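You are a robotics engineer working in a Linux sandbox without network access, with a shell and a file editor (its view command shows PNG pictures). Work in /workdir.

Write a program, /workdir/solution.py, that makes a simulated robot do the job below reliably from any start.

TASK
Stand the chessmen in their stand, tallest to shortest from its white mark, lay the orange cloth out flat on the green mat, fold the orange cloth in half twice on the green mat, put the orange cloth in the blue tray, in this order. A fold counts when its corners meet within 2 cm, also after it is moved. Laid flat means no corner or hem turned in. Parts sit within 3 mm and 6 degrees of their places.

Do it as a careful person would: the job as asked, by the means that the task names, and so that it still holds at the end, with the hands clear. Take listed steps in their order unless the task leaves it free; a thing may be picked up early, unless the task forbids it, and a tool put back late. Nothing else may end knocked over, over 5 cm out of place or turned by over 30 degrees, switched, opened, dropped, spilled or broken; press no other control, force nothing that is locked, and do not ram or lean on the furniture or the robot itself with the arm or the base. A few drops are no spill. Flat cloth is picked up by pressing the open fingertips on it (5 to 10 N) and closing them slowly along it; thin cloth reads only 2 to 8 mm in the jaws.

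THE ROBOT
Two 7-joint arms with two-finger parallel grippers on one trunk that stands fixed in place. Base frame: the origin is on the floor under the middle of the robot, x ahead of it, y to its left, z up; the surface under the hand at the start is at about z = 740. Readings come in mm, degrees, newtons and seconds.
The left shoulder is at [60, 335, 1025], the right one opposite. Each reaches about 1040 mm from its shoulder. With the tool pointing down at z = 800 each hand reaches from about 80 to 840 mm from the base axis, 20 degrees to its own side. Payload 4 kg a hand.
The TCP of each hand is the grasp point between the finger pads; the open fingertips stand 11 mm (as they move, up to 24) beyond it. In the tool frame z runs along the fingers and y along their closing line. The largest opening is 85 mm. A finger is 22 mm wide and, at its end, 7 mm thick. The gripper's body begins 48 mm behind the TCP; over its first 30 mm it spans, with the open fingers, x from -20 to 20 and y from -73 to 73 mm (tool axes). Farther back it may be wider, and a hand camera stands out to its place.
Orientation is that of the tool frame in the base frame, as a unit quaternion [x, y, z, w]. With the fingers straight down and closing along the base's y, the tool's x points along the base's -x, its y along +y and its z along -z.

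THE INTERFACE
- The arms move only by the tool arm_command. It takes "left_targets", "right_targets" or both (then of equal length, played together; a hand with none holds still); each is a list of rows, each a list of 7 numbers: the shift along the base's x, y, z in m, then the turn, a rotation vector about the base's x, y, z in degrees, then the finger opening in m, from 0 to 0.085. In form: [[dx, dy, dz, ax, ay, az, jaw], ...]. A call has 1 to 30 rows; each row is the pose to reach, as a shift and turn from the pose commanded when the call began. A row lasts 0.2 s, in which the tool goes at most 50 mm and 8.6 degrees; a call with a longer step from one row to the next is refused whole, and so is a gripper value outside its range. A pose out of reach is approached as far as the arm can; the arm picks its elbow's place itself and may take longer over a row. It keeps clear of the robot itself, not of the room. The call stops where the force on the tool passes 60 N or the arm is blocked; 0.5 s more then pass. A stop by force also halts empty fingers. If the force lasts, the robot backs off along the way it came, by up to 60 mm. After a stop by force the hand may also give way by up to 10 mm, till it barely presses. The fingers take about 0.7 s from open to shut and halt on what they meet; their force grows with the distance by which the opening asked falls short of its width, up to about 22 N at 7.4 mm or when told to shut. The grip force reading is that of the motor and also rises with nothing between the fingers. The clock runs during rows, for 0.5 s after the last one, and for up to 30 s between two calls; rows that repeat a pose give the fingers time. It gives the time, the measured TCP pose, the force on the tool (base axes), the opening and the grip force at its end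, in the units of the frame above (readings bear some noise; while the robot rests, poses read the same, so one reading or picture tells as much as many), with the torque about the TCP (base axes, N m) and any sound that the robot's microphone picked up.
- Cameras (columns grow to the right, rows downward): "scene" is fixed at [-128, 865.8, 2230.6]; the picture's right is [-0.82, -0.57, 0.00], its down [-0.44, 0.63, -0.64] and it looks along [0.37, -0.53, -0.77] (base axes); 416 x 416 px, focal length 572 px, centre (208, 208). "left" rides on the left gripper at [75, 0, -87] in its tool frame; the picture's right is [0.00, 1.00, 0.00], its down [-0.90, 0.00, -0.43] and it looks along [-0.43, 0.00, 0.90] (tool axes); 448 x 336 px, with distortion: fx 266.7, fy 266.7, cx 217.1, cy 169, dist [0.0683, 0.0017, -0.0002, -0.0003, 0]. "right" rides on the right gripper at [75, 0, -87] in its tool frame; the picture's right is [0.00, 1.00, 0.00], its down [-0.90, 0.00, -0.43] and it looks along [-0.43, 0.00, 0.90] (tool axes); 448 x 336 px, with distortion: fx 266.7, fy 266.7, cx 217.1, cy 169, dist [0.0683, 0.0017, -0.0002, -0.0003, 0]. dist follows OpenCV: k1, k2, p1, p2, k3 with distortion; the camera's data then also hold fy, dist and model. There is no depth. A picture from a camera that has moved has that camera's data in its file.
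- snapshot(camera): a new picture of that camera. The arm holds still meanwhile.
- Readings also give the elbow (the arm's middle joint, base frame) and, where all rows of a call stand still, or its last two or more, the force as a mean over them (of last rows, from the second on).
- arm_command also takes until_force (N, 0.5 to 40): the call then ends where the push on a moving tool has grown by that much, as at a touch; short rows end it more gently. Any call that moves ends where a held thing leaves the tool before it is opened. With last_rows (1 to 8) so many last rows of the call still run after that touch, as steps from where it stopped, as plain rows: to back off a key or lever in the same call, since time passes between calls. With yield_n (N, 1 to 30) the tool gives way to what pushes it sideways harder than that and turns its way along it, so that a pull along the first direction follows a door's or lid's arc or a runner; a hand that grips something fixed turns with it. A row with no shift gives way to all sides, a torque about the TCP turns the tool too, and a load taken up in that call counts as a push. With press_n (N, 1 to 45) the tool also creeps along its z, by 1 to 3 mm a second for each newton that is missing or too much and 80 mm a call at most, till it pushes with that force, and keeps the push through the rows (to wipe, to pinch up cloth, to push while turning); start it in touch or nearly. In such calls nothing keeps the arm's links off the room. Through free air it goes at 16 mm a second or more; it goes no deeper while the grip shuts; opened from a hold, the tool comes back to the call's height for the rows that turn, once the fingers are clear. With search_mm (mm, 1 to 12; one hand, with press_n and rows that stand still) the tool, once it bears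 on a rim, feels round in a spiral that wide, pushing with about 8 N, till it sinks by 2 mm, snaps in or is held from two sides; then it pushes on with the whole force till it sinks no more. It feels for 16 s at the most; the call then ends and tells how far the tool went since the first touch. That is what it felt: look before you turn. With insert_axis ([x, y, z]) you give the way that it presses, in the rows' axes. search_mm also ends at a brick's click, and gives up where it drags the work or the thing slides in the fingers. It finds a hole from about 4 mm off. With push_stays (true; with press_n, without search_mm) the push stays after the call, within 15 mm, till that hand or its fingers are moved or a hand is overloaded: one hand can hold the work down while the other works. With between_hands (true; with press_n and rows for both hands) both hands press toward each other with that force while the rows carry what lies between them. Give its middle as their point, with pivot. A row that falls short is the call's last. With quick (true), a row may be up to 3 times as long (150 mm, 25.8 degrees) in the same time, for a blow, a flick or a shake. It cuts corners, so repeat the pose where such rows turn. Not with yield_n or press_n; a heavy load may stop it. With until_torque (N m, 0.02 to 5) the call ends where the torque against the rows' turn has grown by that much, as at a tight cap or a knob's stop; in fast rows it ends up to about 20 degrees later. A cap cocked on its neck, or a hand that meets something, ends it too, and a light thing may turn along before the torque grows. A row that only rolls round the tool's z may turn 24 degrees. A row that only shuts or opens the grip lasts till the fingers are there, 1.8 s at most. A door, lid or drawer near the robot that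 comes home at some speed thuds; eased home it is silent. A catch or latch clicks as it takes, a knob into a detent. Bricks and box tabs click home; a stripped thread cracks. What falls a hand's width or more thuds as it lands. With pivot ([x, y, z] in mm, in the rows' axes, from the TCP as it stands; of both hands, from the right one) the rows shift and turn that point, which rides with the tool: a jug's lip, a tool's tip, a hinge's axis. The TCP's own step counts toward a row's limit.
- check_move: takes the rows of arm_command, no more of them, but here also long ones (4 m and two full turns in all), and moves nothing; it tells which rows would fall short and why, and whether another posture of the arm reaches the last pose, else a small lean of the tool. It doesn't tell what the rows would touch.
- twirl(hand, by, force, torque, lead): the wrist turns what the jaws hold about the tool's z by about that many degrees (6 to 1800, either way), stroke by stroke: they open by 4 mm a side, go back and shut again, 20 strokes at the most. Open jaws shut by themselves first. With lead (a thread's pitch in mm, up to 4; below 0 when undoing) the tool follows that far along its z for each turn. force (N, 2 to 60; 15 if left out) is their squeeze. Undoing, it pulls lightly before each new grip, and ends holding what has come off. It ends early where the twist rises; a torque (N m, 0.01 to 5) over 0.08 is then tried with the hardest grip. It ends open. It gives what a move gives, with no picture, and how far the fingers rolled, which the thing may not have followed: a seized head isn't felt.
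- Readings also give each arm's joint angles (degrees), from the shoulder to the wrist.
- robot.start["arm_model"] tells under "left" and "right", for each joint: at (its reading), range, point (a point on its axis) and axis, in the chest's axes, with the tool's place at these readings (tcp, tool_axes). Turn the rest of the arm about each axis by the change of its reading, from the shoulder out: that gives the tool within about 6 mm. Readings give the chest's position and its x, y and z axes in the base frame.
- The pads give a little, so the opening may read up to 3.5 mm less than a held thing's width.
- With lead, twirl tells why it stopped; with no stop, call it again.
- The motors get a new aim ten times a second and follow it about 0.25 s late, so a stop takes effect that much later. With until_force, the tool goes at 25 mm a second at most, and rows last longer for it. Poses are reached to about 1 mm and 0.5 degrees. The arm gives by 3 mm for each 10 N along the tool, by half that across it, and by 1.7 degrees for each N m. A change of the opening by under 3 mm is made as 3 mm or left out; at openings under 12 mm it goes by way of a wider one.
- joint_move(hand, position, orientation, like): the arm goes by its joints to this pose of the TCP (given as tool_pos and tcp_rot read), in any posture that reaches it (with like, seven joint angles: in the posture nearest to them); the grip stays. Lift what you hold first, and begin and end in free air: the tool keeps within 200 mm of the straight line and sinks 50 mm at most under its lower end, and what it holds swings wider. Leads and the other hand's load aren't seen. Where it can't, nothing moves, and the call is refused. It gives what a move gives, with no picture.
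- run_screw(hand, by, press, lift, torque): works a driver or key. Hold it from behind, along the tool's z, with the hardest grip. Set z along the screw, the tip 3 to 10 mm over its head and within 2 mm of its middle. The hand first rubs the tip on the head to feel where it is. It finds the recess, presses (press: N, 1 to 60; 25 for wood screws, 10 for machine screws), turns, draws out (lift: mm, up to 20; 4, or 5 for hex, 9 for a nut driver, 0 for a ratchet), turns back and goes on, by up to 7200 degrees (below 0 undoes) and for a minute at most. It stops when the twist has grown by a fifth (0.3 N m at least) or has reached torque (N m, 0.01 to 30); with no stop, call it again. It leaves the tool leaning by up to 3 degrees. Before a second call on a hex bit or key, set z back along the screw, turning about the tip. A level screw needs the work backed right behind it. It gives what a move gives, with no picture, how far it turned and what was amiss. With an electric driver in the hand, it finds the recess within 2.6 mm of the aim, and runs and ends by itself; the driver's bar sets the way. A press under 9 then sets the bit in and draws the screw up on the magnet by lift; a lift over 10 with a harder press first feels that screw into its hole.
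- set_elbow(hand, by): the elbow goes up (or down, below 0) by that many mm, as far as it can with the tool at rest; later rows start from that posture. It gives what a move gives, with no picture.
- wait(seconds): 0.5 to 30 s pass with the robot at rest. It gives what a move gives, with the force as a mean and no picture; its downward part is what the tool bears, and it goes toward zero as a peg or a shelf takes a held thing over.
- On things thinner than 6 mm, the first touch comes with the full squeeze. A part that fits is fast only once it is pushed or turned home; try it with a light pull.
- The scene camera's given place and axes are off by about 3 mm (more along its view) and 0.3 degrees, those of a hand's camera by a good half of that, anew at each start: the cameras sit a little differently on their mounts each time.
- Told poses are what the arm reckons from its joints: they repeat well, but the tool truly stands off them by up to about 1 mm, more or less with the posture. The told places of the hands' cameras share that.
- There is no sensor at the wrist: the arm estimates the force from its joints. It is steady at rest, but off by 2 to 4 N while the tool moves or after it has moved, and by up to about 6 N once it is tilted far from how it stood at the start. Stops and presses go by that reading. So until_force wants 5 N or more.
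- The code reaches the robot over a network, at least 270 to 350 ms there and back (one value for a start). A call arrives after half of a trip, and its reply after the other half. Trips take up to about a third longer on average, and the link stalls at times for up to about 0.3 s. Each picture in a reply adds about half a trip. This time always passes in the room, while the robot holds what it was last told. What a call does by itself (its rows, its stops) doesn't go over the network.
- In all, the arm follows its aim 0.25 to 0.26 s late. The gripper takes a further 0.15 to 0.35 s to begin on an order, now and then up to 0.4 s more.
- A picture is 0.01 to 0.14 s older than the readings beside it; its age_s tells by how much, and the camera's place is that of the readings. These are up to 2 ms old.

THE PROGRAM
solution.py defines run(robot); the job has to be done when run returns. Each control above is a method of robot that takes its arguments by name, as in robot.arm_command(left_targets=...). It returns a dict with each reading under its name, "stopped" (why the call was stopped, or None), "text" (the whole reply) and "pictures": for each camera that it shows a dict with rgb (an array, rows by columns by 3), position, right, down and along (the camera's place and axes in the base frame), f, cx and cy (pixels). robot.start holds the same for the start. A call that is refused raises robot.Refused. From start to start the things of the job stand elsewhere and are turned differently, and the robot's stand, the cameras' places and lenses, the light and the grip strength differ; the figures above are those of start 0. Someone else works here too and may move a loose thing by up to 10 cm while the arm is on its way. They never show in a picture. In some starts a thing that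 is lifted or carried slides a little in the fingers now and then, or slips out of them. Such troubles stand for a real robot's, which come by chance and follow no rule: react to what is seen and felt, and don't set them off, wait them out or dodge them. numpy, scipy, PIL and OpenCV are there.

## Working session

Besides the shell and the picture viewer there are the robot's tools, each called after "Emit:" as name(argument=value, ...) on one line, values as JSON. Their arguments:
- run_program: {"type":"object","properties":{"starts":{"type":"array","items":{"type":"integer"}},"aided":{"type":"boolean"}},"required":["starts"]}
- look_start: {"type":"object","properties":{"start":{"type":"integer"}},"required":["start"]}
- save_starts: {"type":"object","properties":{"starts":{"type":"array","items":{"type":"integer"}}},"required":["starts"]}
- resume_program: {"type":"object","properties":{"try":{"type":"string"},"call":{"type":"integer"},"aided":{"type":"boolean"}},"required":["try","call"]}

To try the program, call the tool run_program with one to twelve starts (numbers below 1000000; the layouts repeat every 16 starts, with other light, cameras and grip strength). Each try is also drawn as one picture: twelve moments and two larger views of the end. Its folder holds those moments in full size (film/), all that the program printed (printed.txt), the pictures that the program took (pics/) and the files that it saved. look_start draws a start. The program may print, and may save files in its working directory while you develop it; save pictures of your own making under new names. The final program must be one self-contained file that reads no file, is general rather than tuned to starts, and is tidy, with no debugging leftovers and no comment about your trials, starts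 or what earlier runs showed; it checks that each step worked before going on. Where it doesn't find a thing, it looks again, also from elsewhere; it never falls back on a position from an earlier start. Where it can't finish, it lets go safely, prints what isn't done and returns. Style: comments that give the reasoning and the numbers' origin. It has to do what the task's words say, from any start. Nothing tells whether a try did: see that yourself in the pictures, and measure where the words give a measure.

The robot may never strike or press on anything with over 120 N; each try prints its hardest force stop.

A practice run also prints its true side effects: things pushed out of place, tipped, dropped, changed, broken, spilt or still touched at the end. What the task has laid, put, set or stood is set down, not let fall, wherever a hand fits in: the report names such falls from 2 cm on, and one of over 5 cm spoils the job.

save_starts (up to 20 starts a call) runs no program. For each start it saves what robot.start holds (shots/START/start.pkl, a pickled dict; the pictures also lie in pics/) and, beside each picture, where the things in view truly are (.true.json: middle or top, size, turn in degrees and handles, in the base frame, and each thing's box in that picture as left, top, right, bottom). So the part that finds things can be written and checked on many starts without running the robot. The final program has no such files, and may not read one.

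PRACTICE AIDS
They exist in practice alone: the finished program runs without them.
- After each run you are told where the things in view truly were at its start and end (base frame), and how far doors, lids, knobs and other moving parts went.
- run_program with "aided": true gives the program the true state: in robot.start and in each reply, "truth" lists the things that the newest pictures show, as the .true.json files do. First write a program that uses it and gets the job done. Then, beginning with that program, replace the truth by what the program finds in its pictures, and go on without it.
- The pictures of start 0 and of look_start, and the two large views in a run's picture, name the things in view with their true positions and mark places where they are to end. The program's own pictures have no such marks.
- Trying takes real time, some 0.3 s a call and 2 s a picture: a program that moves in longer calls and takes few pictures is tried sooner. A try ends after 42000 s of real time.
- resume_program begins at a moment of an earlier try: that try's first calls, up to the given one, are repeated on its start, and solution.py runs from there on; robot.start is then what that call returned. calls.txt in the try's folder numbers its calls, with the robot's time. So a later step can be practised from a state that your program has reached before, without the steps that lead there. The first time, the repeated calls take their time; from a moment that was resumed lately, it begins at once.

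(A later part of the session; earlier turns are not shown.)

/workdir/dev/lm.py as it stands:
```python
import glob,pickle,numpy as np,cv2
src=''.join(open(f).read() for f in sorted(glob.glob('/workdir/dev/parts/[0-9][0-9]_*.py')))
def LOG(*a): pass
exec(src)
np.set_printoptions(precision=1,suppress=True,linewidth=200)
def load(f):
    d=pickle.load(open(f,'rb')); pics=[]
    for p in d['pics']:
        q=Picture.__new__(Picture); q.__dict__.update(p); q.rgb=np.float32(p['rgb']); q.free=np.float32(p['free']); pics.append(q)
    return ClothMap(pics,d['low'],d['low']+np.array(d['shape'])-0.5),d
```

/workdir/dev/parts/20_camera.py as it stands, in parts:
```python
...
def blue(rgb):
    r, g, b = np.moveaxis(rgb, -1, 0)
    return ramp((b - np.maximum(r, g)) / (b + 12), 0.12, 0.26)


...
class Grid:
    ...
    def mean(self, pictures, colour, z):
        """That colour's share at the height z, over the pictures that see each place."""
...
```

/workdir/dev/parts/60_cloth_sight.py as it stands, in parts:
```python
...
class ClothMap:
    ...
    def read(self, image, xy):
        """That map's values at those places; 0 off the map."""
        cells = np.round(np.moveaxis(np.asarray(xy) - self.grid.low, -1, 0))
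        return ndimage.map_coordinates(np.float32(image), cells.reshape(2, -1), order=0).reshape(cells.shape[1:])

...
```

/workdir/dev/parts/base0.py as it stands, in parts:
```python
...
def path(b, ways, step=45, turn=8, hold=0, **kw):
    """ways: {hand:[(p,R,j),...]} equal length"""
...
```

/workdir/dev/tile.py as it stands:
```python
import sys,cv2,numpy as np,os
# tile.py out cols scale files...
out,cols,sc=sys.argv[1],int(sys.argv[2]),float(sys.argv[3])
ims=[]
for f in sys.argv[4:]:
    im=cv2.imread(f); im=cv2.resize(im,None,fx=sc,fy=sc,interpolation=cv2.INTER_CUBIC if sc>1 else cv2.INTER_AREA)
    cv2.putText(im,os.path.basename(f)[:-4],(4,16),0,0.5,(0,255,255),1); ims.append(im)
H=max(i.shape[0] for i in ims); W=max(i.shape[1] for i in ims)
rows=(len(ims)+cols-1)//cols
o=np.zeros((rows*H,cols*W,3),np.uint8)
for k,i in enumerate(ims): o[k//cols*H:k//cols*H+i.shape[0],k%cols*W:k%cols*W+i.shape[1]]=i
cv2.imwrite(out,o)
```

View /tmp/t.png

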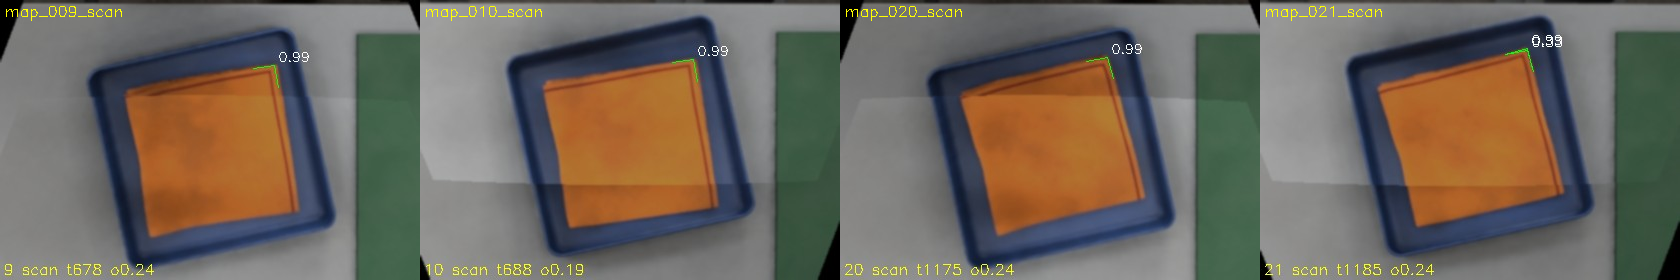

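```bash
cd /workdir && cat > /tmp/a.py <<'E'
exec(open('/workdir/dev/lm.py').read())
import re,os
for f in ['runs/146_start181/map_009_scan.pkl','runs/146_start181/map_010_scan.pkl','runs/146_start181/map_020_scan.pkl','runs/146_start181/map_021_scan.pkl']:
    c,d=load(f)
    away=ndimage.distance_transform_edt(~c.cloth)
    print(f,c.openness)
    for lo,hi in((4,7),(7,10),(10,14)):
        px=c.rgb[(away>lo)&(away<hi)]
        print(lo,hi,np.percentile(px,[5,50,95],axis=0).tolist(),(blue(px)>0.3).mean())
    hull=ndimage.binary_erosion(ndimage.binary_fill_holes(ndimage.binary_closing(c.cloth,iterations=25)),iterations=15)
    px=c.rgb[hull]; r,g,b=px.T
    print('cloth',np.percentile((r-g)/(r+12),[1,5,50,95])*100,np.percentile((r-b)/(r+12),[1,5,50,95])*100, np.median(px,axis=0))
    cv2.imwrite('/tmp/m_'+os.path.basename(f)[4:7]+'.png',np.uint8(np.clip(np.hstack([c.rgb[...,::-1],np.dstack([c.cloth*255]*3),np.dstack([blue(c.rgb)*255]*3)]),0,255)))
E
python3 /tmp/a.py; python3 dev/tile.py /tmp/t.png 1 1.0 /tmp/m_009.png /tmp/m_010.png /tmp/m_020.png
```

```text
runs/146_start181/map_009_scan.pkl 0.23694340706693479
4 7 [[41.59690856933594, 49.03339157104492, 47.31242218017578], [66.39422607421875, 72.34449005126953, 80.16777038574219], [177.31419372558594, 117.58783111572265, 110.54174499511718]] 0.7358689910195457
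7 10 [[43.101945877075195, 51.03204231262207, 47.65032539367676], [60.66451644897461, 71.95317077636719, 92.90702819824219], [177.2555938720703, 116.94706115722656, 118.116455078125]] 0.8881955278211129
10 14 [[42.580343627929686, 49.59084854125977, 66.21202392578125], [58.32882308959961, 68.93301391601562, 95.77940368652344], [73.75996398925781, 85.73250122070313, 119.84286346435546]] 0.9897192566231712
cloth [31.8 33.6 40.6 43. ] [68.3 68.7 70.6 73.2] [176.4  98.4  41.9]
runs/146_start181/map_010_scan.pkl 0.18961218040792877
4 7 [[45.10081100463867, 53.378379821777344, 46.89867973327637], [71.49057006835938, 75.66183471679688, 75.98614501953125], [177.34030151367188, 119.95026779174805, 101.39783477783203]] 0.523399475851741
7 10 [[44.119580841064455, 54.354679870605466, 47.46301193237305], [60.985530853271484, 71.71709442138672, 86.20441436767578], [177.33030700683594, 119.53771896362304, 106.51417007446288]] 0.675751503006012
10 14 [[42.83686447143555, 52.04287528991699, 48.2109432220459], [57.66968536376953, 69.5601806640625, 91.11666870117188], [177.2726593017578, 118.31546401977539, 111.65623092651367]] 0.809833930315858
cloth [29.4 30.8 36.6 41.7] [66.8 67.  69.1 72.4] [177.1 107.9  46.3]
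runs/146_start181/map_020_scan.pkl 0.23600114909508763
4 7 [[38.37589740753174, 45.217061042785645, 49.073683738708496], [64.61207580566406, 72.10267639160156, 79.47759246826172], [177.2703971862793, 120.56513023376465, 112.58573913574219]] 0.826722338204593
7 10 [[39.78056106567383, 46.82031936645508, 50.08400421142578], [60.41660690307617, 68.64859771728516, 82.95069122314453], [177.1472412109375, 121.46989517211914, 121.53708877563477]] 0.9156449239823443
10 14 [[39.87298011779785, 46.19072589874268, 62.67498779296875], [56.13046455383301, 64.69221496582031, 85.74651336669922], [75.40164909362792, 90.54392547607422, 126.27769088745117]] 0.9770540340488527
cloth [29.7 33.2 40.  43.1] [67.3 68.2 70.7 73.5] [177.  101.2  42.8]
runs/146_start181/map_021_scan.pkl 0.24294168342430336
4 7 [[39.54421691894531, 46.74684524536133, 48.4036262512207], [53.267059326171875, 62.1666145324707, 82.53006744384766], [177.1623107910156, 115.34269714355469, 100.56798095703124]] 0.9120448179271708
7 10 [[38.18911247253418, 46.84911460876465, 65.74104537963868], [53.109432220458984, 63.910301208496094, 88.39479064941406], [67.96471481323242, 76.46952667236327, 109.33696594238282]] 0.997843665768194
10 14 [[37.98528347015381, 45.48979167938232, 62.94019374847412], [53.85666465759277, 63.884206771850586, 87.85070419311523], [65.90590438842773, 75.02794799804687, 109.43935737609861]] 1.0
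cloth [32.3 33.3 38.4 41.8] [67.8 68.2 70.5 72.6] [177.1 104.6  43.8]
```

View /tmp/t.png

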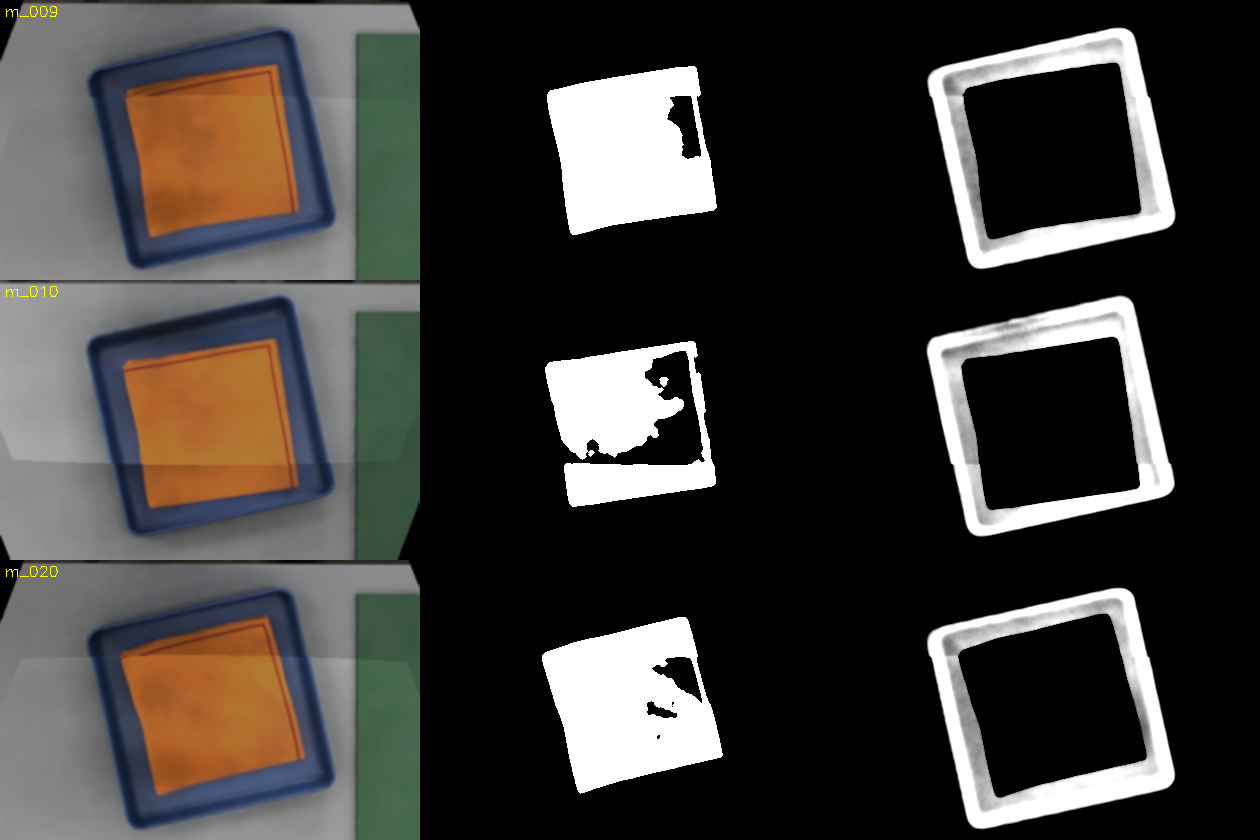

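```bash
cd /workdir && cat dev/parts/25_room.py dev/parts/40_station.py; grep -n "orange\|\.soft\|\.rgb" dev/parts/[0-9][0-9]_*.py
```

```text
# ---- What else is on the table

MAT_SIZE, MAT_TOP = 356.0, TABLE + 4.0
LEAFLET_WIDTH, LEAFLET_HEIGHT, LEAFLET_SLOPE = 420.0, 265.0, 70.0


def paper(rgb):
    r, g, b = np.moveaxis(rgb, -1, 0)
    return ramp((r - b) / (r + 12), 0.025, 0.055) * ramp(b, 100, 120)       # cream: warmer than the table


def find_flat(pictures, colour, z, size):
    """The frame of a square thing of that colour and size, its first axis within 45 degrees of x; or None."""
    grid = Grid(*WORK_AREA, 6.0)
    rough, match = find_rectangle(grid.mean(pictures, colour, z), grid, (size, size), np.arange(-45.0, 45.0, 3.0))
    if match < 0.45:
        return None
    ways = np.repeat([toward(angle) for angle in (0, 90, 180, 270)], 20, axis=0)
    edges = ways * size / 2 + ways[:, ::-1] * np.tile(np.linspace(-0.42, 0.42, 20), 4)[:, None] * size
    sides = np.array([np.column_stack([edges + ways * gap, np.full(len(edges), z)]) for gap in (-3.0, 3.0)])
    shares = [colour(picture.soft) for picture in pictures]

    def contrast(values):
        read = [p.sample(Frame(values[:2], values[2]).out(sides), share, p.free) for p, share in zip(pictures, shares)]
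        return sum(((share[0] - share[1]) * free.min(axis=0)).sum() for share, free in read)

    found, _ = climb(contrast, (*rough.middle, rough.turn), (4.0, 4.0, 1.6))
    return Frame(found[:2], found[2])


def largest(mask):
    labels, count = ndimage.label(mask)
    return labels == 1 + np.argmax(np.bincount(labels.ravel(), minlength=2)[1:])


def find_leaflet(pictures):
    """The middle of the leaflet's foot, with the first axis pointing away from the robot; or None.
    The foot is a line as long as the leaflet is wide, with paper behind it and none in front."""
    grid = Grid(*WORK_AREA, 4.0)
    sheet, best = grid.mean(pictures, paper, TABLE), (None, 0.15)
    offsets = np.moveaxis(np.mgrid[-56:57, -56:57], 0, -1) * grid.step
    for turn in range(-30, 31, 2):
        ahead, along = np.moveaxis(Frame((0, 0), turn).within(offsets), -1, 0)
        behind, before = [(np.abs(ahead - middle) <= half) & (np.abs(along) < LEAFLET_WIDTH / 2)
                          for middle, half in ((10, 5), (-22, 25))]
        match = cv2.filter2D(sheet, -1, np.float32(behind / behind.sum() - before / before.sum()),
                             borderType=cv2.BORDER_CONSTANT)
        cell = np.unravel_index(np.argmax(match), match.shape)
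        if match[cell] > best[1]:
            best = (Frame(grid.place(cell), turn), match[cell])
    return best[0]


def leaflet_points(leaflet):
    if leaflet is None:
        return np.zeros((0, 3))
    rise, along = np.meshgrid(np.arange(0.0, LEAFLET_HEIGHT + 1, 13.0), np.linspace(-0.52, 0.52, 30) * LEAFLET_WIDTH)
    return leaflet.out(np.stack([rise / math.tan(math.radians(LEAFLET_SLOPE)), along, TABLE + rise], -1).reshape(-1, 3))


def clearance(pose, points):
    """The least gap between the hand and those points; below 0 where it would meet them."""
    if not len(points):
        return math.inf
    x, y, z = ((points - pose.p) @ pose.axes).T
    back, half = tip_length(pose.jaw) - z, pose.jaw / 2
    # Half widths of the fingers, their links, the gripper's body and the wrist, going back from the fingertips.
    steps = (0.0, 25.0, 45.0, 60.0, 100.0, 130.0)
    gripper = np.array([np.abs(x) - np.interp(back, steps, (11, 11, 20, 20, 38, 50)),
                        np.abs(y) - np.interp(back, steps, (half + 8, half + 14, half + 32, half + 45, 73, 50)), -back])
    camera = np.array([np.abs(x - 60.0) - 40.0, np.abs(y) - 35.0, np.abs(z + 100.0) - 30.0])
    return min(float((np.linalg.norm(np.maximum(box, 0.0), axis=0) + np.minimum(box.max(axis=0), 0.0)).min())
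               for box in (gripper, camera))


# ---- The robot at its table

class LookAgain(Exception):
    """Things aren't as they were last seen."""


def report(why):
    print(f"Looking again: {why}.")
    LOG("LOOK AGAIN", why)


class Station(Arms):
    """The arms with their cameras, and what stays put around them: the mat and the leaflet."""
    POSTURE = [-30.0, 28.0, -55.0, 95.0, 25.0, 72.0, 115.0]        # elbow outward and up; both arms read alike
    VIEWS = {"left": ((370, 300, 15), (580, 300, 15), (520, 150, 90), (520, 380, 90)),         # x, y, yaw
             "right": ((620, -300, -10), (560, -40, 0), (370, -60, 0), (370, -280, -10))}

    def __init__(self, robot):
        super().__init__(robot)
        self.gains, self.mat, self.leaflet = {}, None, None

    def shoot(self, hand):
        return self.robot.snapshot(camera=hand)["pictures"][hand]

    def look(self, hand):
        return Picture(self.shoot(hand), self.width(hand), self.gains[hand])

    def survey(self, hand, turn=0, views=None):
        """Wide views from over the hand's side of the table; each further turn takes them from other places."""
        shift = toward(100.0 * turn) * min(turn, 2) * 25.0
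        shots = []
        for x, y, yaw in views or self.VIEWS[hand]:
            xy = np.array([x, y]) + shift
            pose = Pose((*xy, 1060.0), np.clip(yaw, *yaw_range(hand, xy)), jaw=self.jaw[hand])
            self.move(hand, in_reach(hand, pose))
            shots.append(self.shoot(hand))
        if hand not in self.gains:
            self.gains[hand] = white_balance(shots)
        return [Picture(shot, self.width(hand), self.gains[hand]) for shot in shots]

    def get_bearings(self):
        self.go_home(*HANDS)
        for turn in range(3):
            pictures = self.survey("right", turn)
            self.go_home("right")
            pictures += self.survey("left", turn)
            self.mat, self.leaflet = find_flat(pictures, green, MAT_TOP, MAT_SIZE), find_leaflet(pictures)
            LOG("mat", self.mat and (self.mat.middle, self.mat.turn), "leaflet", self.leaflet and (self.leaflet.middle, self.leaflet.turn))
            if self.mat is not None:
                return
        raise GiveUp("the green mat isn't in view")

    def past_mat(self, xy):
        """How far beyond the mat's edge that is; below 0 on the mat."""
        return np.abs(self.mat.within(xy)).max(axis=-1) - MAT_SIZE / 2

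    def ground(self, xy):
        return np.where(self.past_mat(xy) < 0, MAT_TOP, TABLE)

    def on_leaflet(self, xy):
        """Whether a place lies behind the leaflet's foot, where its printed chessmen would seem to be."""
        if self.leaflet is None:
            return False
        ahead, along = self.leaflet.within(xy)
        return ahead > -6.0 and abs(along) < LEAFLET_WIDTH / 2 + ahead

    def home(self, hand):
        return Pose((380.0, 420.0 * SIDE[hand], 1040.0), 50.0 * SIDE[hand], jaw=self.jaw[hand])

    def go_home(self, *hands):
        """Up and out of the way, in the posture that the yaw ranges count on."""
        for hand in hands:
            now, home = self.pose(hand), self.home(hand)
            if norm(now.p - home.p) < 5.0 and abs(now.yaw - home.yaw) < 5.0:
                continue
            if now.p[2] < 950:
                self.move(hand, in_reach(hand, now.but(p=(*now.p[:2], 960.0))))
            try:
                self.note(self.robot.joint_move(hand=hand, position=list(home.p), like=self.POSTURE,
                                                orientation=list(Rotation.from_matrix(home.axes).as_quat())))
            except self.robot.Refused:
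                LOG("joint_move refused")
                self.move(hand, home)
dev/parts/20_camera.py:14:        self.rgb = np.asarray(shot["rgb"], np.float32) * np.float32(gains)
dev/parts/20_camera.py:16:        self.soft = cv2.GaussianBlur(self.rgb, (0, 0), 0.7)        # takes the grain out of colour ratios
dev/parts/20_camera.py:17:        self.brass = brass(self.soft)
dev/parts/20_camera.py:18:        r, g, b = np.moveaxis(self.soft / np.float32(gains), -1, 0)
dev/parts/20_camera.py:25:            red = 2.0 * ndimage.grey_closing(cut * self.soft[..., 1], 7)
dev/parts/20_camera.py:26:            self.rgb[..., 0], self.soft[..., 0] = np.maximum(self.rgb[..., 0], red), np.maximum(self.soft[..., 0], red)
dev/parts/20_camera.py:30:        free = np.ones(self.rgb.shape[:2], np.uint8)
dev/parts/20_camera.py:108:def orange(rgb):
dev/parts/20_camera.py:130:            share, free = picture.sample(self.at(z), colour(picture.soft), picture.free)
dev/parts/25_room.py:23:    shares = [colour(picture.soft) for picture in pictures]
dev/parts/30_chess_sight.py:47:            rgb, free = picture.sample(stand.out(np.array([points - step, points + step])), picture.soft, picture.free)
dev/parts/30_chess_sight.py:76:        rgb, free = picture.sample(stand.out(corners), picture.soft, picture.free)
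dev/parts/30_chess_sight.py:104:    r, g, b = np.moveaxis(picture.rgb, -1, 0)
dev/parts/60_cloth_sight.py:32:        layers = [picture.sample(points, picture.rgb, picture.free) for picture in pictures]
dev/parts/60_cloth_sight.py:37:        self.rgb = cv2.GaussianBlur(rgb * self.seen[..., None], (0, 0), 0.9)
dev/parts/60_cloth_sight.py:38:        self.cloth = ndimage.binary_opening((orange(self.rgb) > 0.5) & self.seen, iterations=2)
dev/parts/60_cloth_sight.py:40:        self.stripe = self.find_stripe(self.rgb)
dev/parts/60_cloth_sight.py:235:        LOG("lies on", (colour(self.cloth.rgb[(away > 4.0) & (away < 7.0)]) > 0.3).mean())
dev/parts/60_cloth_sight.py:236:        return (colour(self.cloth.rgb[(away > 4.0) & (away < 7.0)]) > 0.3).mean() > 0.85
dev/parts/70_cloth_moves.py:63:        found = grid.xy[largest(grid.mean(pictures, orange, MAT_TOP + 10.0) > 0.4)]
dev/parts/85_fold.py:105:        r, g, _ = np.moveaxis(picture.soft, -1, 0)
```

```bash
cd /workdir && cat dev/parts/30_chess_sight.py
```

```text
# ---- The chessmen and their stand

STAND_SIZE, STAND_TOP = (260.0, 52.0), TABLE + 20.0
HOLES, HOLE_RADIUS, HOLE_DEPTH = (np.arange(6) - 2.5) * 42.0, 10.3, 8.0
MARK_AT = (121.0, 18.0)                     # the white mark lies in a corner of the top
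SOLE_RADIUS = 9.2
FOOT = [(0, 8.9), (9.3, 9.6), (12.5, 7.9), (13, 8.1), (19.5, 5.9)]
PROFILES = {                                # (height, radius) from the sole up, as the outline shows in a picture
    "king": FOOT + [(44.5, 3.8), (48.5, 8.4), (49.5, 5.4), (65, 8.5), (68, 2.6), (71, 1.6), (76, 2.7), (80, 1.0)],
    "queen": FOOT + [(43, 3.7), (44.8, 8.3), (47, 5.6), (62, 9.2), (62.5, 1.6), (65.5, 3.1), (69, 0.6)],
    "bishop": FOOT + [(35, 4.6), (36, 8.4), (41, 5.0), (43, 6.9), (50, 5.6), (57.8, 1.6), (60, 0.6)],
    "rook": FOOT + [(33.8, 5.7), (38.8, 9.1), (50, 8.4)],
    "pawn": FOOT + [(24, 3.6), (26, 8.4), (29.5, 2.6), (32, 5.5), (35, 6.3), (38, 5.3), (42, 1.1)],
}
GRIP_AT = {"king": 42, "queen": 38, "bishop": 28, "rook": 28, "pawn": 22}      # fingertips just under the collar
COLLAR = {"king": 50, "queen": 46, "bishop": 37, "rook": 42, "pawn": 27}       # a wide place near the weight's middle
LYING_AXIS = 9.0                            # how high the axis of a lying chessman is
ROW = ("king", "queen", "bishop", "rook", "pawn", "pawn")       # tallest to shortest
UP = np.array([0.0, 0.0, 1.0])
RING = np.array([toward(angle) for angle in range(0, 360, 20)])


def height(kind):
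    return PROFILES[kind][-1][0]


def stand_match(stand, pictures):
    """How sharply the pictures show the stand's outline and the rims of its holes, if it lies so."""
    total, count = 0.0, 0.0
    rims = (np.column_stack([HOLES, 0 * HOLES])[:, None] + RING * HOLE_RADIUS).reshape(-1, 2)
    rims, rim_ways = np.column_stack([rims, np.full(len(rims), STAND_TOP)]), np.tile(RING, (len(HOLES), 1))
    for picture in pictures:
        camera, edges, edge_ways = stand.within(picture.position), [], []
        for way, half, half_along in [((s, 0), STAND_SIZE[0] / 2, STAND_SIZE[1] / 2) for s in (-1, 1)] + \
                                     [((0, s), STAND_SIZE[1] / 2, STAND_SIZE[0] / 2) for s in (-1, 1)]:
            # A side that faces the camera shows its wall, so the outline is that wall's foot.
            z = TABLE if camera @ way > half else STAND_TOP
            for t in np.arange(4 - half_along, half_along - 3, 4.0):
                edges.append((*(np.array(way) * half + across(way) * t), z))
                edge_ways.append(way)
        # Wood is redder than the holes' felt even in a sheen, and has less blue than the table.
        for points, ways, weights in ((rims, rim_ways, (1.0, 0.0, -0.55)),
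                                      (np.array(edges), np.array(edge_ways), (0.0, 0.3, 0.7))):
            step = np.column_stack([ways, np.zeros(len(ways))]) * 1.2
            rgb, free = picture.sample(stand.out(np.array([points - step, points + step])), picture.soft, picture.free)
            level = np.log(np.maximum(rgb @ weights, 0.0) + 10.0)
            seen = free.min(axis=0) * (1 - brass(rgb).max(axis=0))
            total, count = total + (np.clip(level[1] - level[0], -0.2, 0.6) * seen).sum(), count + seen.sum()
    return total / (count + 20.0)


def fit_stand(stand, pictures):
    """The stand's frame near a guess, and how sharply it shows."""
    found, match = climb(lambda v: stand_match(Frame(v[:2], v[2]), pictures),
                         (*stand.middle, stand.turn), (1.6, 1.6, 0.8))
    return Frame(found[:2], found[2]), match


def find_stand(pictures, before=None):
    """The stand's frame with its first axis running away from the white mark, or None.
    Where the king hides the mark, the stand as it was seen before tells which end that is."""
    grid = Grid(*WORK_AREA, 3.0)
    rough, match = find_rectangle(grid.mean(pictures, walnut, STAND_TOP), grid, STAND_SIZE,
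                                  np.arange(0.0, 180.0, 3.0))
    if match < 0.4:
        return None
    # Chessmen in it blur the rough place along its length.
    guesses = [Frame(rough.out((along, 0.0)), rough.turn) for along in (-14.0, -7.0, 0.0, 7.0, 14.0)]
    stand, match = max((fit_stand(guess, pictures) for guess in [*guesses, before or rough]), key=lambda fit: fit[1])
    corners = np.array([[(end * MARK_AT[0] + t, side * MARK_AT[1], STAND_TOP) for t in (-3, 0, 3)]
                        for end in (-1, 1) for side in (-1, 1)])
    light, seen = 0.0, 1e-3
    for picture in pictures:
        rgb, free = picture.sample(stand.out(corners), picture.soft, picture.free)
        light, seen = light + (rgb[..., 2] * free).sum(axis=1), seen + free.sum(axis=1)
    ends = (light / seen).reshape(2, 2).max(axis=1)
    LOG("   stand", match, ends)
    if match > 0.1 and ends.max() > max(100.0, 1.4 * ends.min()):
        return Frame(stand.middle, stand.turn + 180.0 * np.argmax(ends))
    if match > 0.1 and before is not None:
        return Frame(stand.middle, before.turn + wrap(stand.turn - before.turn, 180.0))
    return None


def fit_ring(picture, level, seen, middle, radius, span):
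    """The middle of the level circle whose arc toward the camera has the most level inside and the least outside,
    and that contrast."""
    first = heading(picture.position - middle) - span / 2
    ways = np.array([(*toward(first + angle), 0.0) for angle in np.linspace(0.0, span, 22)])

    def contrast(xy):
        ring = np.array([*xy, middle[2]]) + ways * radius
        values, free = picture.sample(np.array([ring - ways, ring + ways]), level, seen)
        return ((values[0] - values[1]) * free.min(axis=0)).sum() / (free.min(axis=0).sum() + 2.0)

    return climb(contrast, middle[:2], (1.6, 1.6), halvings=4)


def offset_to_hole(picture, sole, hole):
    """How far a carried chessman's sole has to go to be over a hole just below it; None if either isn't there.
    Both lie on nearly one ray, so the error of the camera's mounting drops out of the difference."""
    r, g, b = np.moveaxis(picture.rgb, -1, 0)
    past_brass = picture.free * (cv2.dilate(picture.brass, np.ones((5, 5), np.uint8)) < 0.5)
    rim, rim_contrast = fit_ring(picture, 0.55 * b - r, past_brass, (*hole[:2], STAND_TOP), HOLE_RADIUS, 220.0)
    yellow = np.minimum(g - b, 30.0)
    foot, foot_contrast = max((fit_ring(picture, yellow, np.ones_like(r), sole + shift, SOLE_RADIUS, 160.0)
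                               for shift in np.outer((-3, 0, 3), unit((picture.position - sole) * (1, 1, 0)))),
                              key=lambda fit: fit[1])
    LOG("    rings", rim - hole[:2], foot - sole[:2], rim_contrast, foot_contrast)
    return rim - foot if min(rim_contrast, foot_contrast) > 7.0 else None


class Man:
    """A chessman: its kind, the middle of its sole and the way from there to its top."""

    def __init__(self, kind, sole, axis=UP):
        self.kind, self.sole, self.axis = kind, np.array(sole, float), unit(axis)

    @classmethod
    def around(cls, kind, middle, axis):
        return cls(kind, middle - unit(axis) * height(kind) / 2, axis)

    def at(self, along):
        return self.sole + self.axis * along

    @property
    def middle(self):
        return self.at(height(self.kind) / 2)

    @property
    def tilt(self):
        return math.degrees(math.acos(np.clip(self.axis[2], -1.0, 1.0)))

    @property
    def lies(self):
        return self.tilt > 45.0

    @property
    def rings(self):
        """A ring of points at each height of its profile."""
        first = unit(np.cross(self.axis, (1.0, 0.3, 0.4)))
        along, radius = np.array(PROFILES[self.kind]).T[:, :, None, None]
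        return self.sole + along * self.axis + radius * (RING @ [first, np.cross(self.axis, first)])

    def covers(self, picture, corner, zoom, size):
        """Its outline, filled, in a zoomed part of a picture."""
        mask = np.zeros(size, np.uint8)
        rings = np.round(((picture.pixels(self.rings) - corner + 0.5) * zoom - 0.5) * 16).astype(np.int32)
        for lower, upper in zip(rings, rings[1:]):
            cv2.fillConvexPoly(mask, cv2.convexHull(np.concatenate([lower, upper])), 1, shift=4)
        return mask


class Evidence:
    """What one picture says about brass around a chessman: 1 for it, -1 against, 0 where the view is blocked."""
    ZOOM = 3

    def __init__(self, picture, man, others=()):
        self.picture = picture
        king = Man.around("king", man.middle, man.axis) if man.lies else Man("king", man.sole, man.axis)
        rings = picture.pixels(king.rings).reshape(-1, 2)
        size = np.array(picture.free.shape[::-1])
        self.low = np.clip(rings.min(axis=0) - 25, 0, size - 2).astype(int)
        high = np.clip(rings.max(axis=0) + 25, self.low + 2, size).astype(int)
        window = np.s_[self.low[1]:high[1], self.low[0]:high[0]]
        self.votes = cv2.resize((2 * picture.brass[window] - 1) * picture.free[window], None,
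                                fx=self.ZOOM, fy=self.ZOOM)
        for other in others:
            self.votes[cv2.dilate(self.shape(other), np.ones((9, 9), np.uint8)) > 0] = 0

    def shape(self, man):
        return man.covers(self.picture, self.low, self.ZOOM, self.votes.shape)

    def count(self, man):
        """The sum of the votes within its outline, and their number, in pixels."""
        votes = self.votes[self.shape(man) > 0]
        return np.array([votes.sum(), np.count_nonzero(votes)]) / self.ZOOM ** 2

    def fit(self, man, about=None):
        """The chessman shifted, and turned about that axis, to where the picture shows it; then its count."""
        def moved(values):
            axis = man.axis if about is None else Rotation.from_rotvec(about * values[2], degrees=True).apply(man.axis)
            return Man.around(man.kind, man.middle + (*values[:2], 0.0), axis)

        steps = (2.0, 2.0) if about is None else (2.0, 2.0, 5.0)
        found = moved(climb(lambda values: self.count(moved(values))[0], np.zeros(len(steps)), steps)[0])
        return found, *self.count(found)


def fit_man(man, evidence):
    """The chessman where the pictures show it, the votes for it, and their share (up to 1).
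    Each picture gets its own small shift, so that the camera's mounting doesn't count against a kind."""
    men, votes, counts = zip(*[e.fit(man, UP if man.lies else None) for e in evidence])
    found = Man.around(man.kind, np.average([m.middle for m in men], 0, np.maximum(votes, 1.0)),
                       np.average([m.axis for m in men], 0, np.maximum(votes, 1.0)))
    return found, sum(votes), sum(votes) / (sum(counts) + 30.0)


def fit_lying(kinds, guess, evidence):
    """The best fit of those kinds, lying either way round along the guess."""
    men = [Man.around(kind, guess.middle, guess.axis * way) for kind in kinds for way in (1, -1)]
    return max((fit_man(man, evidence) for man in men), key=lambda fit: fit[1])


def fit_kinds(sole, evidence):
    """Each kind's fit at that place. One that has caught on a hole's rim leans by about 15 degrees."""
    def most(fit):
        return max(fit.values(), key=lambda found: found[1])

    fit = {kind: fit_man(Man(kind, sole), evidence) for kind in PROFILES}
    if sole[2] > MAT_TOP and most(fit)[2] > 0.4:
        leaning = max(({kind: fit_man(Man(kind, sole, (*toward(way) * 0.27, 1.0)), evidence) for kind in PROFILES}
                       for way in range(0, 360, 45)), key=lambda fit: most(fit)[1])
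        LOG("   lean", most(leaning)[1] / most(fit)[1])
        if most(leaning)[1] > 1.03 * most(fit)[1]:
            fit = leaning
    return fit, most(fit)


def best_views(man, pictures, others, count=4):
    evidence = [Evidence(picture, man, others) for picture in pictures]
    return sorted(evidence, key=lambda e: -e.count(man)[1])[:count]


def find_standing(pictures):
    """Places on the table where every view shows an upright of brass on a ground that isn't; the clearest first."""
    grid = Grid(*WORK_AREA, 2.0)
    ring = np.float32(np.abs(np.hypot(*np.mgrid[-11:12, -11:12]) - 9.5) < 1.5)
    worst, total, views = np.ones(grid.xy.shape[:2]), 0.0, 0.0
    for picture in pictures:
        levels = np.array([picture.sample(grid.at(TABLE + z), picture.brass, picture.free) for z in (2, 8, 16, 26, 36)])
        seen = levels[:, 1].min(axis=0) > 0.9
        upright = cv2.blur(levels[:, 0].mean(axis=0), (5, 5)) - cv2.filter2D(levels[0, 0], -1, ring / ring.sum())
        worst, total, views = np.where(seen, np.minimum(worst, upright), worst), total + upright * seen, views + seen
    score = np.where(views >= 2, (worst + total / np.maximum(views, 1)) / 2, 0.0)
    cells = np.argwhere((score > 0.4) & (score == ndimage.maximum_filter(score, 13)))
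    return [grid.place(cell) for cell in sorted(cells, key=lambda cell: -score[tuple(cell)])]


def find_lying(pictures, standing, ground):
    """Rough guesses for the long patches of brass that the standing chessmen don't account for.
    Only what lies at the height asked falls on one place in all views."""
    grid = Grid(*WORK_AREA, 2.0)
    points = np.dstack([grid.xy, ground(grid.xy) + LYING_AXIS])
    total, views = 0.0, 0.0
    for picture in pictures:
        hidden = sum(man.covers(picture, 0.0, 1, picture.free.shape) for man in standing) + 0 * picture.free
        share, free = picture.sample(points, picture.brass, picture.free * (cv2.dilate(hidden, np.ones((5, 5))) == 0))
        total, views = total + share * (free > 0.9), views + (free > 0.9)
    labels, count = ndimage.label(ndimage.binary_closing((views >= 2) & (total > 0.62 * views)))
    guesses = []
    for label in range(1, count + 1):
        xy = grid.xy[labels == label]
        if 180 < len(xy) * grid.step ** 2 < 2600:                   # from half a pawn to two kings
            axis = np.linalg.eigh(np.cov(xy.T))[1][:, 1]
            along = (xy - xy.mean(axis=0)) @ axis
            middle = xy.mean(axis=0) + axis * (along.min() + along.max()) / 2
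            guesses.append(Man.around("bishop", np.append(middle, ground(middle) + LYING_AXIS), np.append(axis, 0.0)))
    return guesses


def name_standing(soles, pictures, holes):
    """The standing chessmen in the row's order, each at the place whose outlines suit it best, or None."""
    fits = []
    for sole in soles:
        # A guess on top of another one can't hide it.
        others = [Man("queen", other) for other in soles if norm(other - sole) > 17.0]
        fit, (man, _, share) = fit_kinds(sole, best_views(Man("king", sole), pictures, others))
        LOG("   guess", sole, man.kind, man.sole, "share", share, "tilt", man.tilt, np.array([f[1] for f in fit.values()]) - max(f[1] for f in fit.values()))
        new = all(norm((man.sole - known[man.kind][0].sole)[:2]) > 15.0 for known in fits)
        if new and share > 0.72 and norm(man.sole - sole) < 12.0:
            fits.append(fit)
    # Standing in a hole counts a little for that hole's kind: it tells the two pawns apart, and makes up for the
    # king's thin cross. The queen's own outline outweighs it four times.
    votes = np.array([[fit[kind][1] - 2.0 * min(norm(fit[kind][0].sole - hole), 30.0) for fit in fits]
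                      for kind, hole in zip(ROW, holes)]).reshape(len(ROW), -1)
    row = [None] * len(ROW)
    for slot, index in zip(*optimize.linear_sum_assignment(-votes)):
        row[slot] = fits[index][ROW[slot]][0]
    return row
```

```bash
cd /workdir && cat dev/parts/50_chess.py
```

```text
# ---- Step 1: the chessmen

class Chess:
    """Stands the chessmen in their stand with the left hand, on whose side they are."""
    HAND = "left"
    JAW = 32.0                              # 6 mm of play on each side of a chessman
    CLEAR = TABLE + 108.0                   # over a king in the stand, by 16 mm
    # A hole leaves 1 mm of play. After a miss the aim is tried again a little off, mostly along the camera's view.
    PECKS = ((0, 0), (0, 0), (1.3, 0), (-1.3, 0), (0, 1.3), (0, -1.3))

    def __init__(self, station):
        self.at = station
        self.stand, self.row = None, [None] * len(ROW)

    # -- Where things are

    def hole(self, slot):
        """Where the sole of that place's chessman belongs."""
        return self.stand.out((HOLES[slot], 0.0, STAND_TOP - HOLE_DEPTH))

    def seated(self, slot):
        man = self.row[slot]
        return man is not None and man.tilt < 6.0 and norm(man.sole - self.hole(slot)) < 6.0

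    def others(self, slot):
        return [man for other, man in enumerate(self.row) if man is not None and other != slot]

    def obstacles(self, slot=None):
        top = np.moveaxis(np.mgrid[-130:131:10, -26:27:13, STAND_TOP:STAND_TOP + 1], 0, -1).reshape(-1, 3)
        return np.concatenate([leaflet_points(self.at.leaflet), self.stand.out(top),
                               *[man.rings.reshape(-1, 3) for man in self.others(slot)]])

    def ground(self, xy):
        on_stand = (np.abs(self.stand.within(xy)) < np.array(STAND_SIZE) / 2).all(axis=-1)
        return np.where(on_stand, STAND_TOP, self.at.ground(xy))

    def find_stand(self, turn):
        pictures = self.at.survey(self.HAND, turn)
        stand = find_stand(pictures, self.stand)
        if stand is None:
            raise LookAgain("the stand isn't in view")
        self.stand = stand
        return pictures

    def take_stock(self, turn):
        """Finds the stand and the chessmen in wide views, and tells the chessmen apart in close ones."""
        self.at.shift({self.HAND: [(0, 0, 0, OPEN)]})
        wide = self.find_stand(turn)
        if turn > 0 and None in self.row:       # one may have rolled across the mat
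            wide += self.at.survey(self.HAND, turn, ((380, 60, 0), (560, 20, 0), (480, -140, 30)))
        self.row = [None] * len(ROW)
        holes = [self.hole(slot) for slot in range(len(ROW))]
        fits = [fit_man(pawn, best_views(pawn, wide, ())) for pawn in (Man("pawn", hole) for hole in holes)]
        filled = [hole for hole, (pawn, _, share) in zip(holes, fits) if share > 0.3 and norm(pawn.sole - hole) < 10.0]
        loose = [np.append(xy, self.ground(xy)) for xy in find_standing(wide)
                 if self.may_be_man(xy) and min(norm(xy - hole[:2]) for hole in holes) > 14.0][:9]
        soles = filled + loose
        close = [self.look_at_slant(sole, soles) for sole in sorted(loose, key=lambda sole: sole[1])]
        close += [self.look_at_row(along) for along in (-170.0, -85.0, 0.0, 85.0, 170.0) if filled]
        self.row = name_standing(soles, close, holes)
        standing = self.others(None)
        for guess in find_lying(wide, standing, self.ground) if None in self.row else ():
            missing = {ROW[slot]: slot for slot in reversed(range(len(ROW))) if self.row[slot] is None}
            if missing and self.may_be_man(guess.middle[:2]):
                man, _, share = fit_lying(missing, guess, [Evidence(self.look_down(guess), guess, standing)])
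                LOG("   lying", guess.middle, man.kind, man.middle, man.axis, share)
                if share > 0.6:
                    self.row[missing[man.kind]] = man
        TRUE(self.at, "row", "brass", [m and (m.kind, m.middle, m.tilt) for m in self.row])

    def may_be_man(self, xy):
        """Leaves out the leaflet's prints, and the things on the next table, beyond the leaflet's far end."""
        beyond = self.at.leaflet is not None and self.at.leaflet.within(xy)[1] > LEAFLET_WIDTH / 2 + 100.0
        return not beyond and not self.at.on_leaflet(xy) and xy[1] > self.at.mat.middle[1] - MAT_SIZE / 2

    # -- Moving and looking

    def go(self, *way, **options):
        stopped = self.at.move(self.HAND, *way, **options)
        if stopped:
            raise LookAgain(stopped)

    def touch_down(self, pose):
        """Slowly down to that pose or to a light touch before it; gives the pose reached."""
        stopped = self.at.move(self.HAND, pose, step=2.0, until_force=6.0)
        if stopped and "left the tool" in stopped:
            raise LookAgain(stopped)
        return self.at.pose(self.HAND)

    def grip(self):
        self.at.shift({self.HAND: [(0, 0, 0, 0.0)] * 3})
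        TRUE(self.at, "closed", "none")
        if not 12.0 < self.at.width(self.HAND) < 24.0:
            raise LookAgain("no chessman is in the fingers")
        return self.at.pose(self.HAND)

    def let_go(self):
        """Opens, and draws back along the fingers."""
        self.at.shift({self.HAND: [(0, 0, 0, self.JAW)] * 2})
        now = self.at.pose(self.HAND)
        self.at.move(self.HAND, now.but(by=now.axes[:, 2] / now.axes[2, 2] * max(self.CLEAR - now.tips[2], 0.0)))

    def roomiest(self, poses, slot, cost):
        """The pose that keeps the hand clearest of all else; with 10 mm to spare, the one of least cost."""
        obstacles = self.obstacles(slot)
        return max(poses, key=lambda pose: (min(clearance(pose, obstacles), 10.0) - max(strain(self.HAND, pose), 0.0)
                                            - cost(pose)))

    def yaws(self, xy):
        return np.arange(*yaw_range(self.HAND, xy), 5.0)

    def look_at_slant(self, sole, soles):
        """Heights show best at a slant, from a side on which no other chessman is in line."""
        def in_line(pose):
            offsets = [Frame(sole[:2], pose.yaw).within(other) for other in soles if other is not sole]
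            overlap = sum(max(0.0, 30.0 - abs(side)) for ahead, side in offsets if abs(ahead) < 90)
            return overlap / 10 + abs(pose.yaw - 70) / 200

        self.go(self.roomiest([Pose((0, 0, 0), yaw).with_tips(sole[:2] - toward(yaw) * 60.0, self.CLEAR)
                               for yaw in self.yaws(sole)[::2] if 0 < yaw < 135], None, in_line), rest=1)
        return self.at.look(self.HAND)

    def look_at_row(self, along):
        """A view from beside the stand. Views from beyond its ends show a lean that those from its middle don't."""
        camera = min((self.stand.out((along, side)) for side in (-110.0, 110.0)), key=lambda xy: xy[0])
        yaw = np.clip(heading(self.stand.out((0.5 * along, 0.0)) - camera), *yaw_range(self.HAND, camera))
        self.go(Pose((0, 0, 0), yaw).with_tips(camera + toward(yaw) * CAMERA_AT[0], self.CLEAR), rest=1)
        return self.at.look(self.HAND)

    def look_down(self, man):
        """A view of a lying chessman from the side and above, with the fingers well apart."""
        xy = man.middle[:2]
        poses = [Pose((0, 0, 0), yaw).with_tips(xy + toward(yaw) * 35.0, self.CLEAR) for yaw in self.yaws(xy)[::2]]
        pose = self.roomiest(poses, None, lambda pose: abs(toward(pose.yaw) @ man.axis[:2]) + abs(pose.yaw - 60) / 200)
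        self.go(pose, rest=1)
        return self.at.look(self.HAND)

    # -- Standing chessmen

    def pick(self, slot):
        """Takes a standing chessman by its collar and lifts it; gives how far its sole is below the TCP."""
        man = self.row[slot]

        def grasp(man, yaw):
            xy = man.at(0.6 * GRIP_AT[man.kind])[:2]
            return Pose((*xy, man.sole[2] + GRIP_AT[man.kind] + tip_length(18.0)), yaw, jaw=self.JAW)

        # One that leans has to lean along the gap between the fingers.
        pose = self.roomiest([grasp(man, yaw) for yaw in self.yaws(man.sole)], slot,
                             lambda pose: abs(pose.yaw - 80) / 100 + 80 * abs(across(toward(pose.yaw)) @ man.axis[:2]))
        self.go(pose.with_tips(pose.p[:2], self.CLEAR), rest=1)
        # Someone may have moved it meanwhile.
        man, _, share = fit_man(man, [Evidence(self.at.look(self.HAND), man, self.others(slot))])
        TRUE(self.at, "hover", man.kind, man.middle, share, pose.yaw, clearance(pose, self.obstacles(slot)))
        if share < 0.6 or norm(man.sole - self.row[slot].sole) > 9.0:
            raise LookAgain(f"the {man.kind} isn't where it was")
        pose = grasp(man, pose.yaw)
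        self.go(pose.with_tips(pose.p[:2], self.CLEAR), pose, step=25.0, rest=1)
        held = self.grip()
        depth = held.p[2] - man.sole[2]
        self.go(held.but(p=(*held.p[:2], self.CLEAR + depth)))
        return depth

    def over_hole(self, slot, depth, rise):
        """The pose that holds the sole so high over the hole's rim, turned to fit between the neighbours."""
        along = 90.0 + wrap(self.stand.turn - 90.0, 180.0)
        poses = [Pose(self.hole(slot) + UP * depth, yaw, jaw=self.JAW) for yaw in self.yaws(self.hole(slot))]
        pose = self.roomiest(poses, slot, lambda pose: abs(pose.yaw - along) / 100)
        return pose.but(by=UP * (HOLE_DEPTH + rise), jaw=0.0)

    def follow_stand(self, slot, depth):
        """Brings the carried chessman over its hole, after the stand if someone has moved that."""
        for turn in range(1, 4):
            self.go(self.over_hole(slot, depth, self.CLEAR - STAND_TOP), rest=1)
            stand, match = fit_stand(self.stand, [self.at.look(self.HAND)])
            TRUE(self.at, "above", ROW[slot], stand.middle, stand.turn, match)
            if match > 0.12:
                self.stand = stand
                return
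            seated = [other for other in range(len(ROW)) if other != slot and self.seated(other)]
            self.find_stand(turn)
            for other in seated:
                self.row[other] = Man(ROW[other], self.hole(other))

    def insert(self, slot, depth):
        """Lowers the carried chessman into its hole; tells whether it sank all the way."""
        over, rim = self.over_hole(slot, depth, 25.0), STAND_TOP + depth
        self.go(over.but(p=(*over.p[:2], self.CLEAR + depth)))
        for peck in self.PECKS:
            self.go(over, step=25.0, rest=2)
            picture, now = self.at.look(self.HAND), self.at.pose(self.HAND)
            offset = offset_to_hole(picture, now.p + now.axes[:, 2] * depth, self.hole(slot))
            TRUE(self.at, "over", ROW[slot], offset, now.yaw)
            if offset is None:
                return False
            aim = Frame(now.p[:2] + offset, now.yaw).out(peck)
            self.go(over.but(p=(*aim, rim + 6.0)), step=10.0, rest=2)
            sunk = rim - self.touch_down(over.but(p=(*aim, rim - HOLE_DEPTH - 3.0))).p[2]
            TRUE(self.at, "down", ROW[slot], sunk, peck)
            if sunk > HOLE_DEPTH - 1.1:
                return True
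            self.go(over.but(p=(*aim, rim + 14.0)))
            if abs(sunk) > 2.5:             # neither on the rim nor home: it has slid or turned in the fingers
                return False
        return False

    def free_places(self, slot):
        """Places on the mat with nothing near them, the nearest to the hand first."""
        places = self.at.mat.out(np.moveaxis(np.mgrid[-120:121:40, -120:121:40], 0, -1).reshape(-1, 2))
        things, hand = self.obstacles(slot)[:, :2], self.at.pose(self.HAND).p[:2]
        crowding = np.maximum(90.0 - np.linalg.norm(places[:, None] - things, axis=-1).min(axis=1), 0.0)
        return places[np.argsort(np.linalg.norm(places - hand, axis=1) + 20.0 * crowding)]

    def set_aside(self, slot, depth):
        """Stands the carried chessman on the mat."""
        xy, now = self.free_places(slot)[0], self.at.pose(self.HAND)
        above = Pose((*xy, self.CLEAR + depth), np.clip(now.yaw, *yaw_range(self.HAND, xy)), jaw=0.0)
        self.go(now.but(p=(*now.p[:2], above.p[2])), above, above.but(p=(*xy, MAT_TOP + depth + 14.0)))
        self.touch_down(above.but(p=(*xy, MAT_TOP + depth - 5.0)))
        self.let_go()
        self.row[slot] = Man(ROW[slot], (*xy, MAT_TOP))

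    def seat(self, slot):
        for other, man in enumerate(self.row):
            in_the_way = other != slot and man is not None and norm(man.middle[:2] - self.hole(slot)[:2]) < 24.0
            if in_the_way or other == slot and 6.0 < man.tilt and not man.lies:     # on the mat it rights itself
                self.stand_up(other)
                self.set_aside(other, self.pick(other))
        for _ in range(3):
            self.stand_up(slot)
            depth = self.pick(slot)
            try:
                self.follow_stand(slot, depth)
                if self.insert(slot, depth):
                    self.let_go()
                    self.row[slot] = Man(ROW[slot], self.hole(slot))
                    return
            finally:
                if self.at.jaw[self.HAND] == 0.0 and self.at.width(self.HAND) > 8.0:
                    self.set_aside(slot, depth)
        raise LookAgain(f"the {ROW[slot]} doesn't go into its hole")

    # -- Chessmen that have fallen over

    def raising(self, man, slot):
        """The poses to take a lying chessman at 45 degrees and to stand it down at 45 degrees the other way;
        None where there is no room for them. The camera is on the foot's side, where it stays off the table."""
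        way, collar = unit(man.axis[:2]), man.at(COLLAR[man.kind])
        low, high = yaw_range(self.HAND, collar)
        yaw, ground = low + (heading(way) - low) % 360.0, float(self.at.ground(collar))
        # The pads' lowest corner, 8 mm from the fingertips' middle at this lean, goes right under the collar.
        take = Pose((0, 0, 0), yaw, way * 45.0, 18.0).with_tips(collar[:2] - way * 8.0, ground + 1.5).but(jaw=self.JAW)
        put = take.but(lean=-take.lean, p=(0, 0, 0))
        put = put.but(p=np.append(collar[:2], ground) - put.axes @ take.axes.T @ (man.sole - take.p))
        level = abs(man.middle[2] - ground - LYING_AXIS) < 5.0 and abs(self.at.past_mat(collar)) > 20.0
        if not (level and low + 45.0 < yaw < high - 45.0):
            return None
        poses, obstacles = (take, take.but(lean=(0, 0)), put), self.obstacles(slot)
        if all(strain(self.HAND, pose.but(by=UP * rise)) < 0 and clearance(pose, obstacles) > 8.0
               for pose in poses for rise in (0.0, 100.0)):
            return take, put
        return None

    def carry_lying(self, slot):
        """Lays a lying chessman on the mat, turned so that there is room to raise it."""
        man = self.row[slot]
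        ground = man.middle[2] - LYING_AXIS
        grasps = [Pose((0, 0, 0), yaw + askew, jaw=self.JAW).with_tips(man.at(along)[:2], ground + 3.0)
                  for yaw in yaws_closing_along(self.HAND, man.middle, across(man.axis))
                  for askew in (0.0, -15.0, 15.0) for along in (COLLAR[man.kind], 8.0)]
        grasp = self.roomiest(grasps, slot, lambda pose: grasps.index(pose) % 6 / 10)
        TRUE(self.at, "carry", man.kind, grasp.p, grasp.yaw, clearance(grasp, self.obstacles(slot)))
        self.go(grasp.with_tips(grasp.p[:2], self.CLEAR), grasp.but(by=UP * 22.0))
        self.go(self.touch_down(grasp).but(by=UP))
        held = self.grip()
        # The jaws have squared it, so it now lies along the tool.
        foot_first = toward(held.yaw) @ man.axis[:2] > 0
        for xy in self.free_places(slot):
            for yaw in sorted(self.yaws(xy)[::3], key=lambda yaw: abs(yaw - held.yaw)):
                way = toward(yaw) * (1 if foot_first else -1)
                laid = Man(man.kind, (*(xy - way * norm((grasp.p - man.sole)[:2])), MAT_TOP + LYING_AXIS), (*way, 0.0))
                rolled = [Man(man.kind, laid.sole, (*toward(heading(way) + roll), 0.0)) for roll in (-15, 15)]
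                if all(self.raising(other, slot) for other in rolled):
                    down = held.but(yaw=yaw, jaw=18.0).with_tips(xy, MAT_TOP).but(jaw=0.0)
                    self.go(held.with_tips(held.p[:2], self.CLEAR + 10.0), down.with_tips(xy, self.CLEAR + 10.0),
                            down.but(by=UP * 14.0))
                    self.touch_down(down)
                    self.let_go()
                    self.row[slot] = laid
                    return
        raise LookAgain(f"there is no room to raise the {man.kind}")

    def stand_up(self, slot):
        for _ in range(3):
            man = self.row[slot]
            if not man.lies:
                return
            man, _, share = fit_lying([man.kind], man, [Evidence(self.look_down(man), man, self.others(slot))])
            TRUE(self.at, "lies", man.kind, man.middle, man.axis, share)
            if share < 0.6:
                raise LookAgain(f"the {man.kind} isn't where it lay")
            self.row[slot], poses = man, self.raising(man, slot)
            if poses is None:
                self.carry_lying(slot)
                continue
            take, put = poses
            self.go(take.but(by=UP * 105.0), take.but(by=UP * 22.0))
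            self.go(self.touch_down(take).but(by=UP * 0.5))
            self.grip()
            take, put = take.but(jaw=0.0), put.but(jaw=0.0)
            self.go(take.but(by=UP * 70.0), put.but(by=UP * 40.0), put.but(by=UP * 12.0), step=25.0)
            TRUE(self.at, "raised", man.kind)
            self.touch_down(put.but(by=-UP * 6.0))
            TRUE(self.at, "put", man.kind, self.at.pose(self.HAND).p[2] - put.p[2])
            self.let_go()
            xy = man.at(COLLAR[man.kind])[:2]
            self.row[slot] = Man(man.kind, (*xy, self.at.ground(xy)))
        if self.row[slot].lies:
            raise LookAgain(f"the {ROW[slot]} still lies")

    def run(self):
        """Each turn begins with a fresh look, so the last one checks the finished row."""
        for turn in range(16):
            try:
                self.take_stock(turn)
                left = [slot for slot in range(len(ROW)) if not self.seated(slot)]
                if not left:
                    return
                # Fallen ones come last, when the others are out of the way.
                for slot in sorted((slot for slot in left if self.row[slot]), key=lambda slot: self.row[slot].lies):
                    self.seat(slot)
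            except LookAgain as why:
                report(why)
                TRUE(self.at, "again", "brass")
                self.let_go()
        raise GiveUp("the chessmen aren't all in their stand")
```

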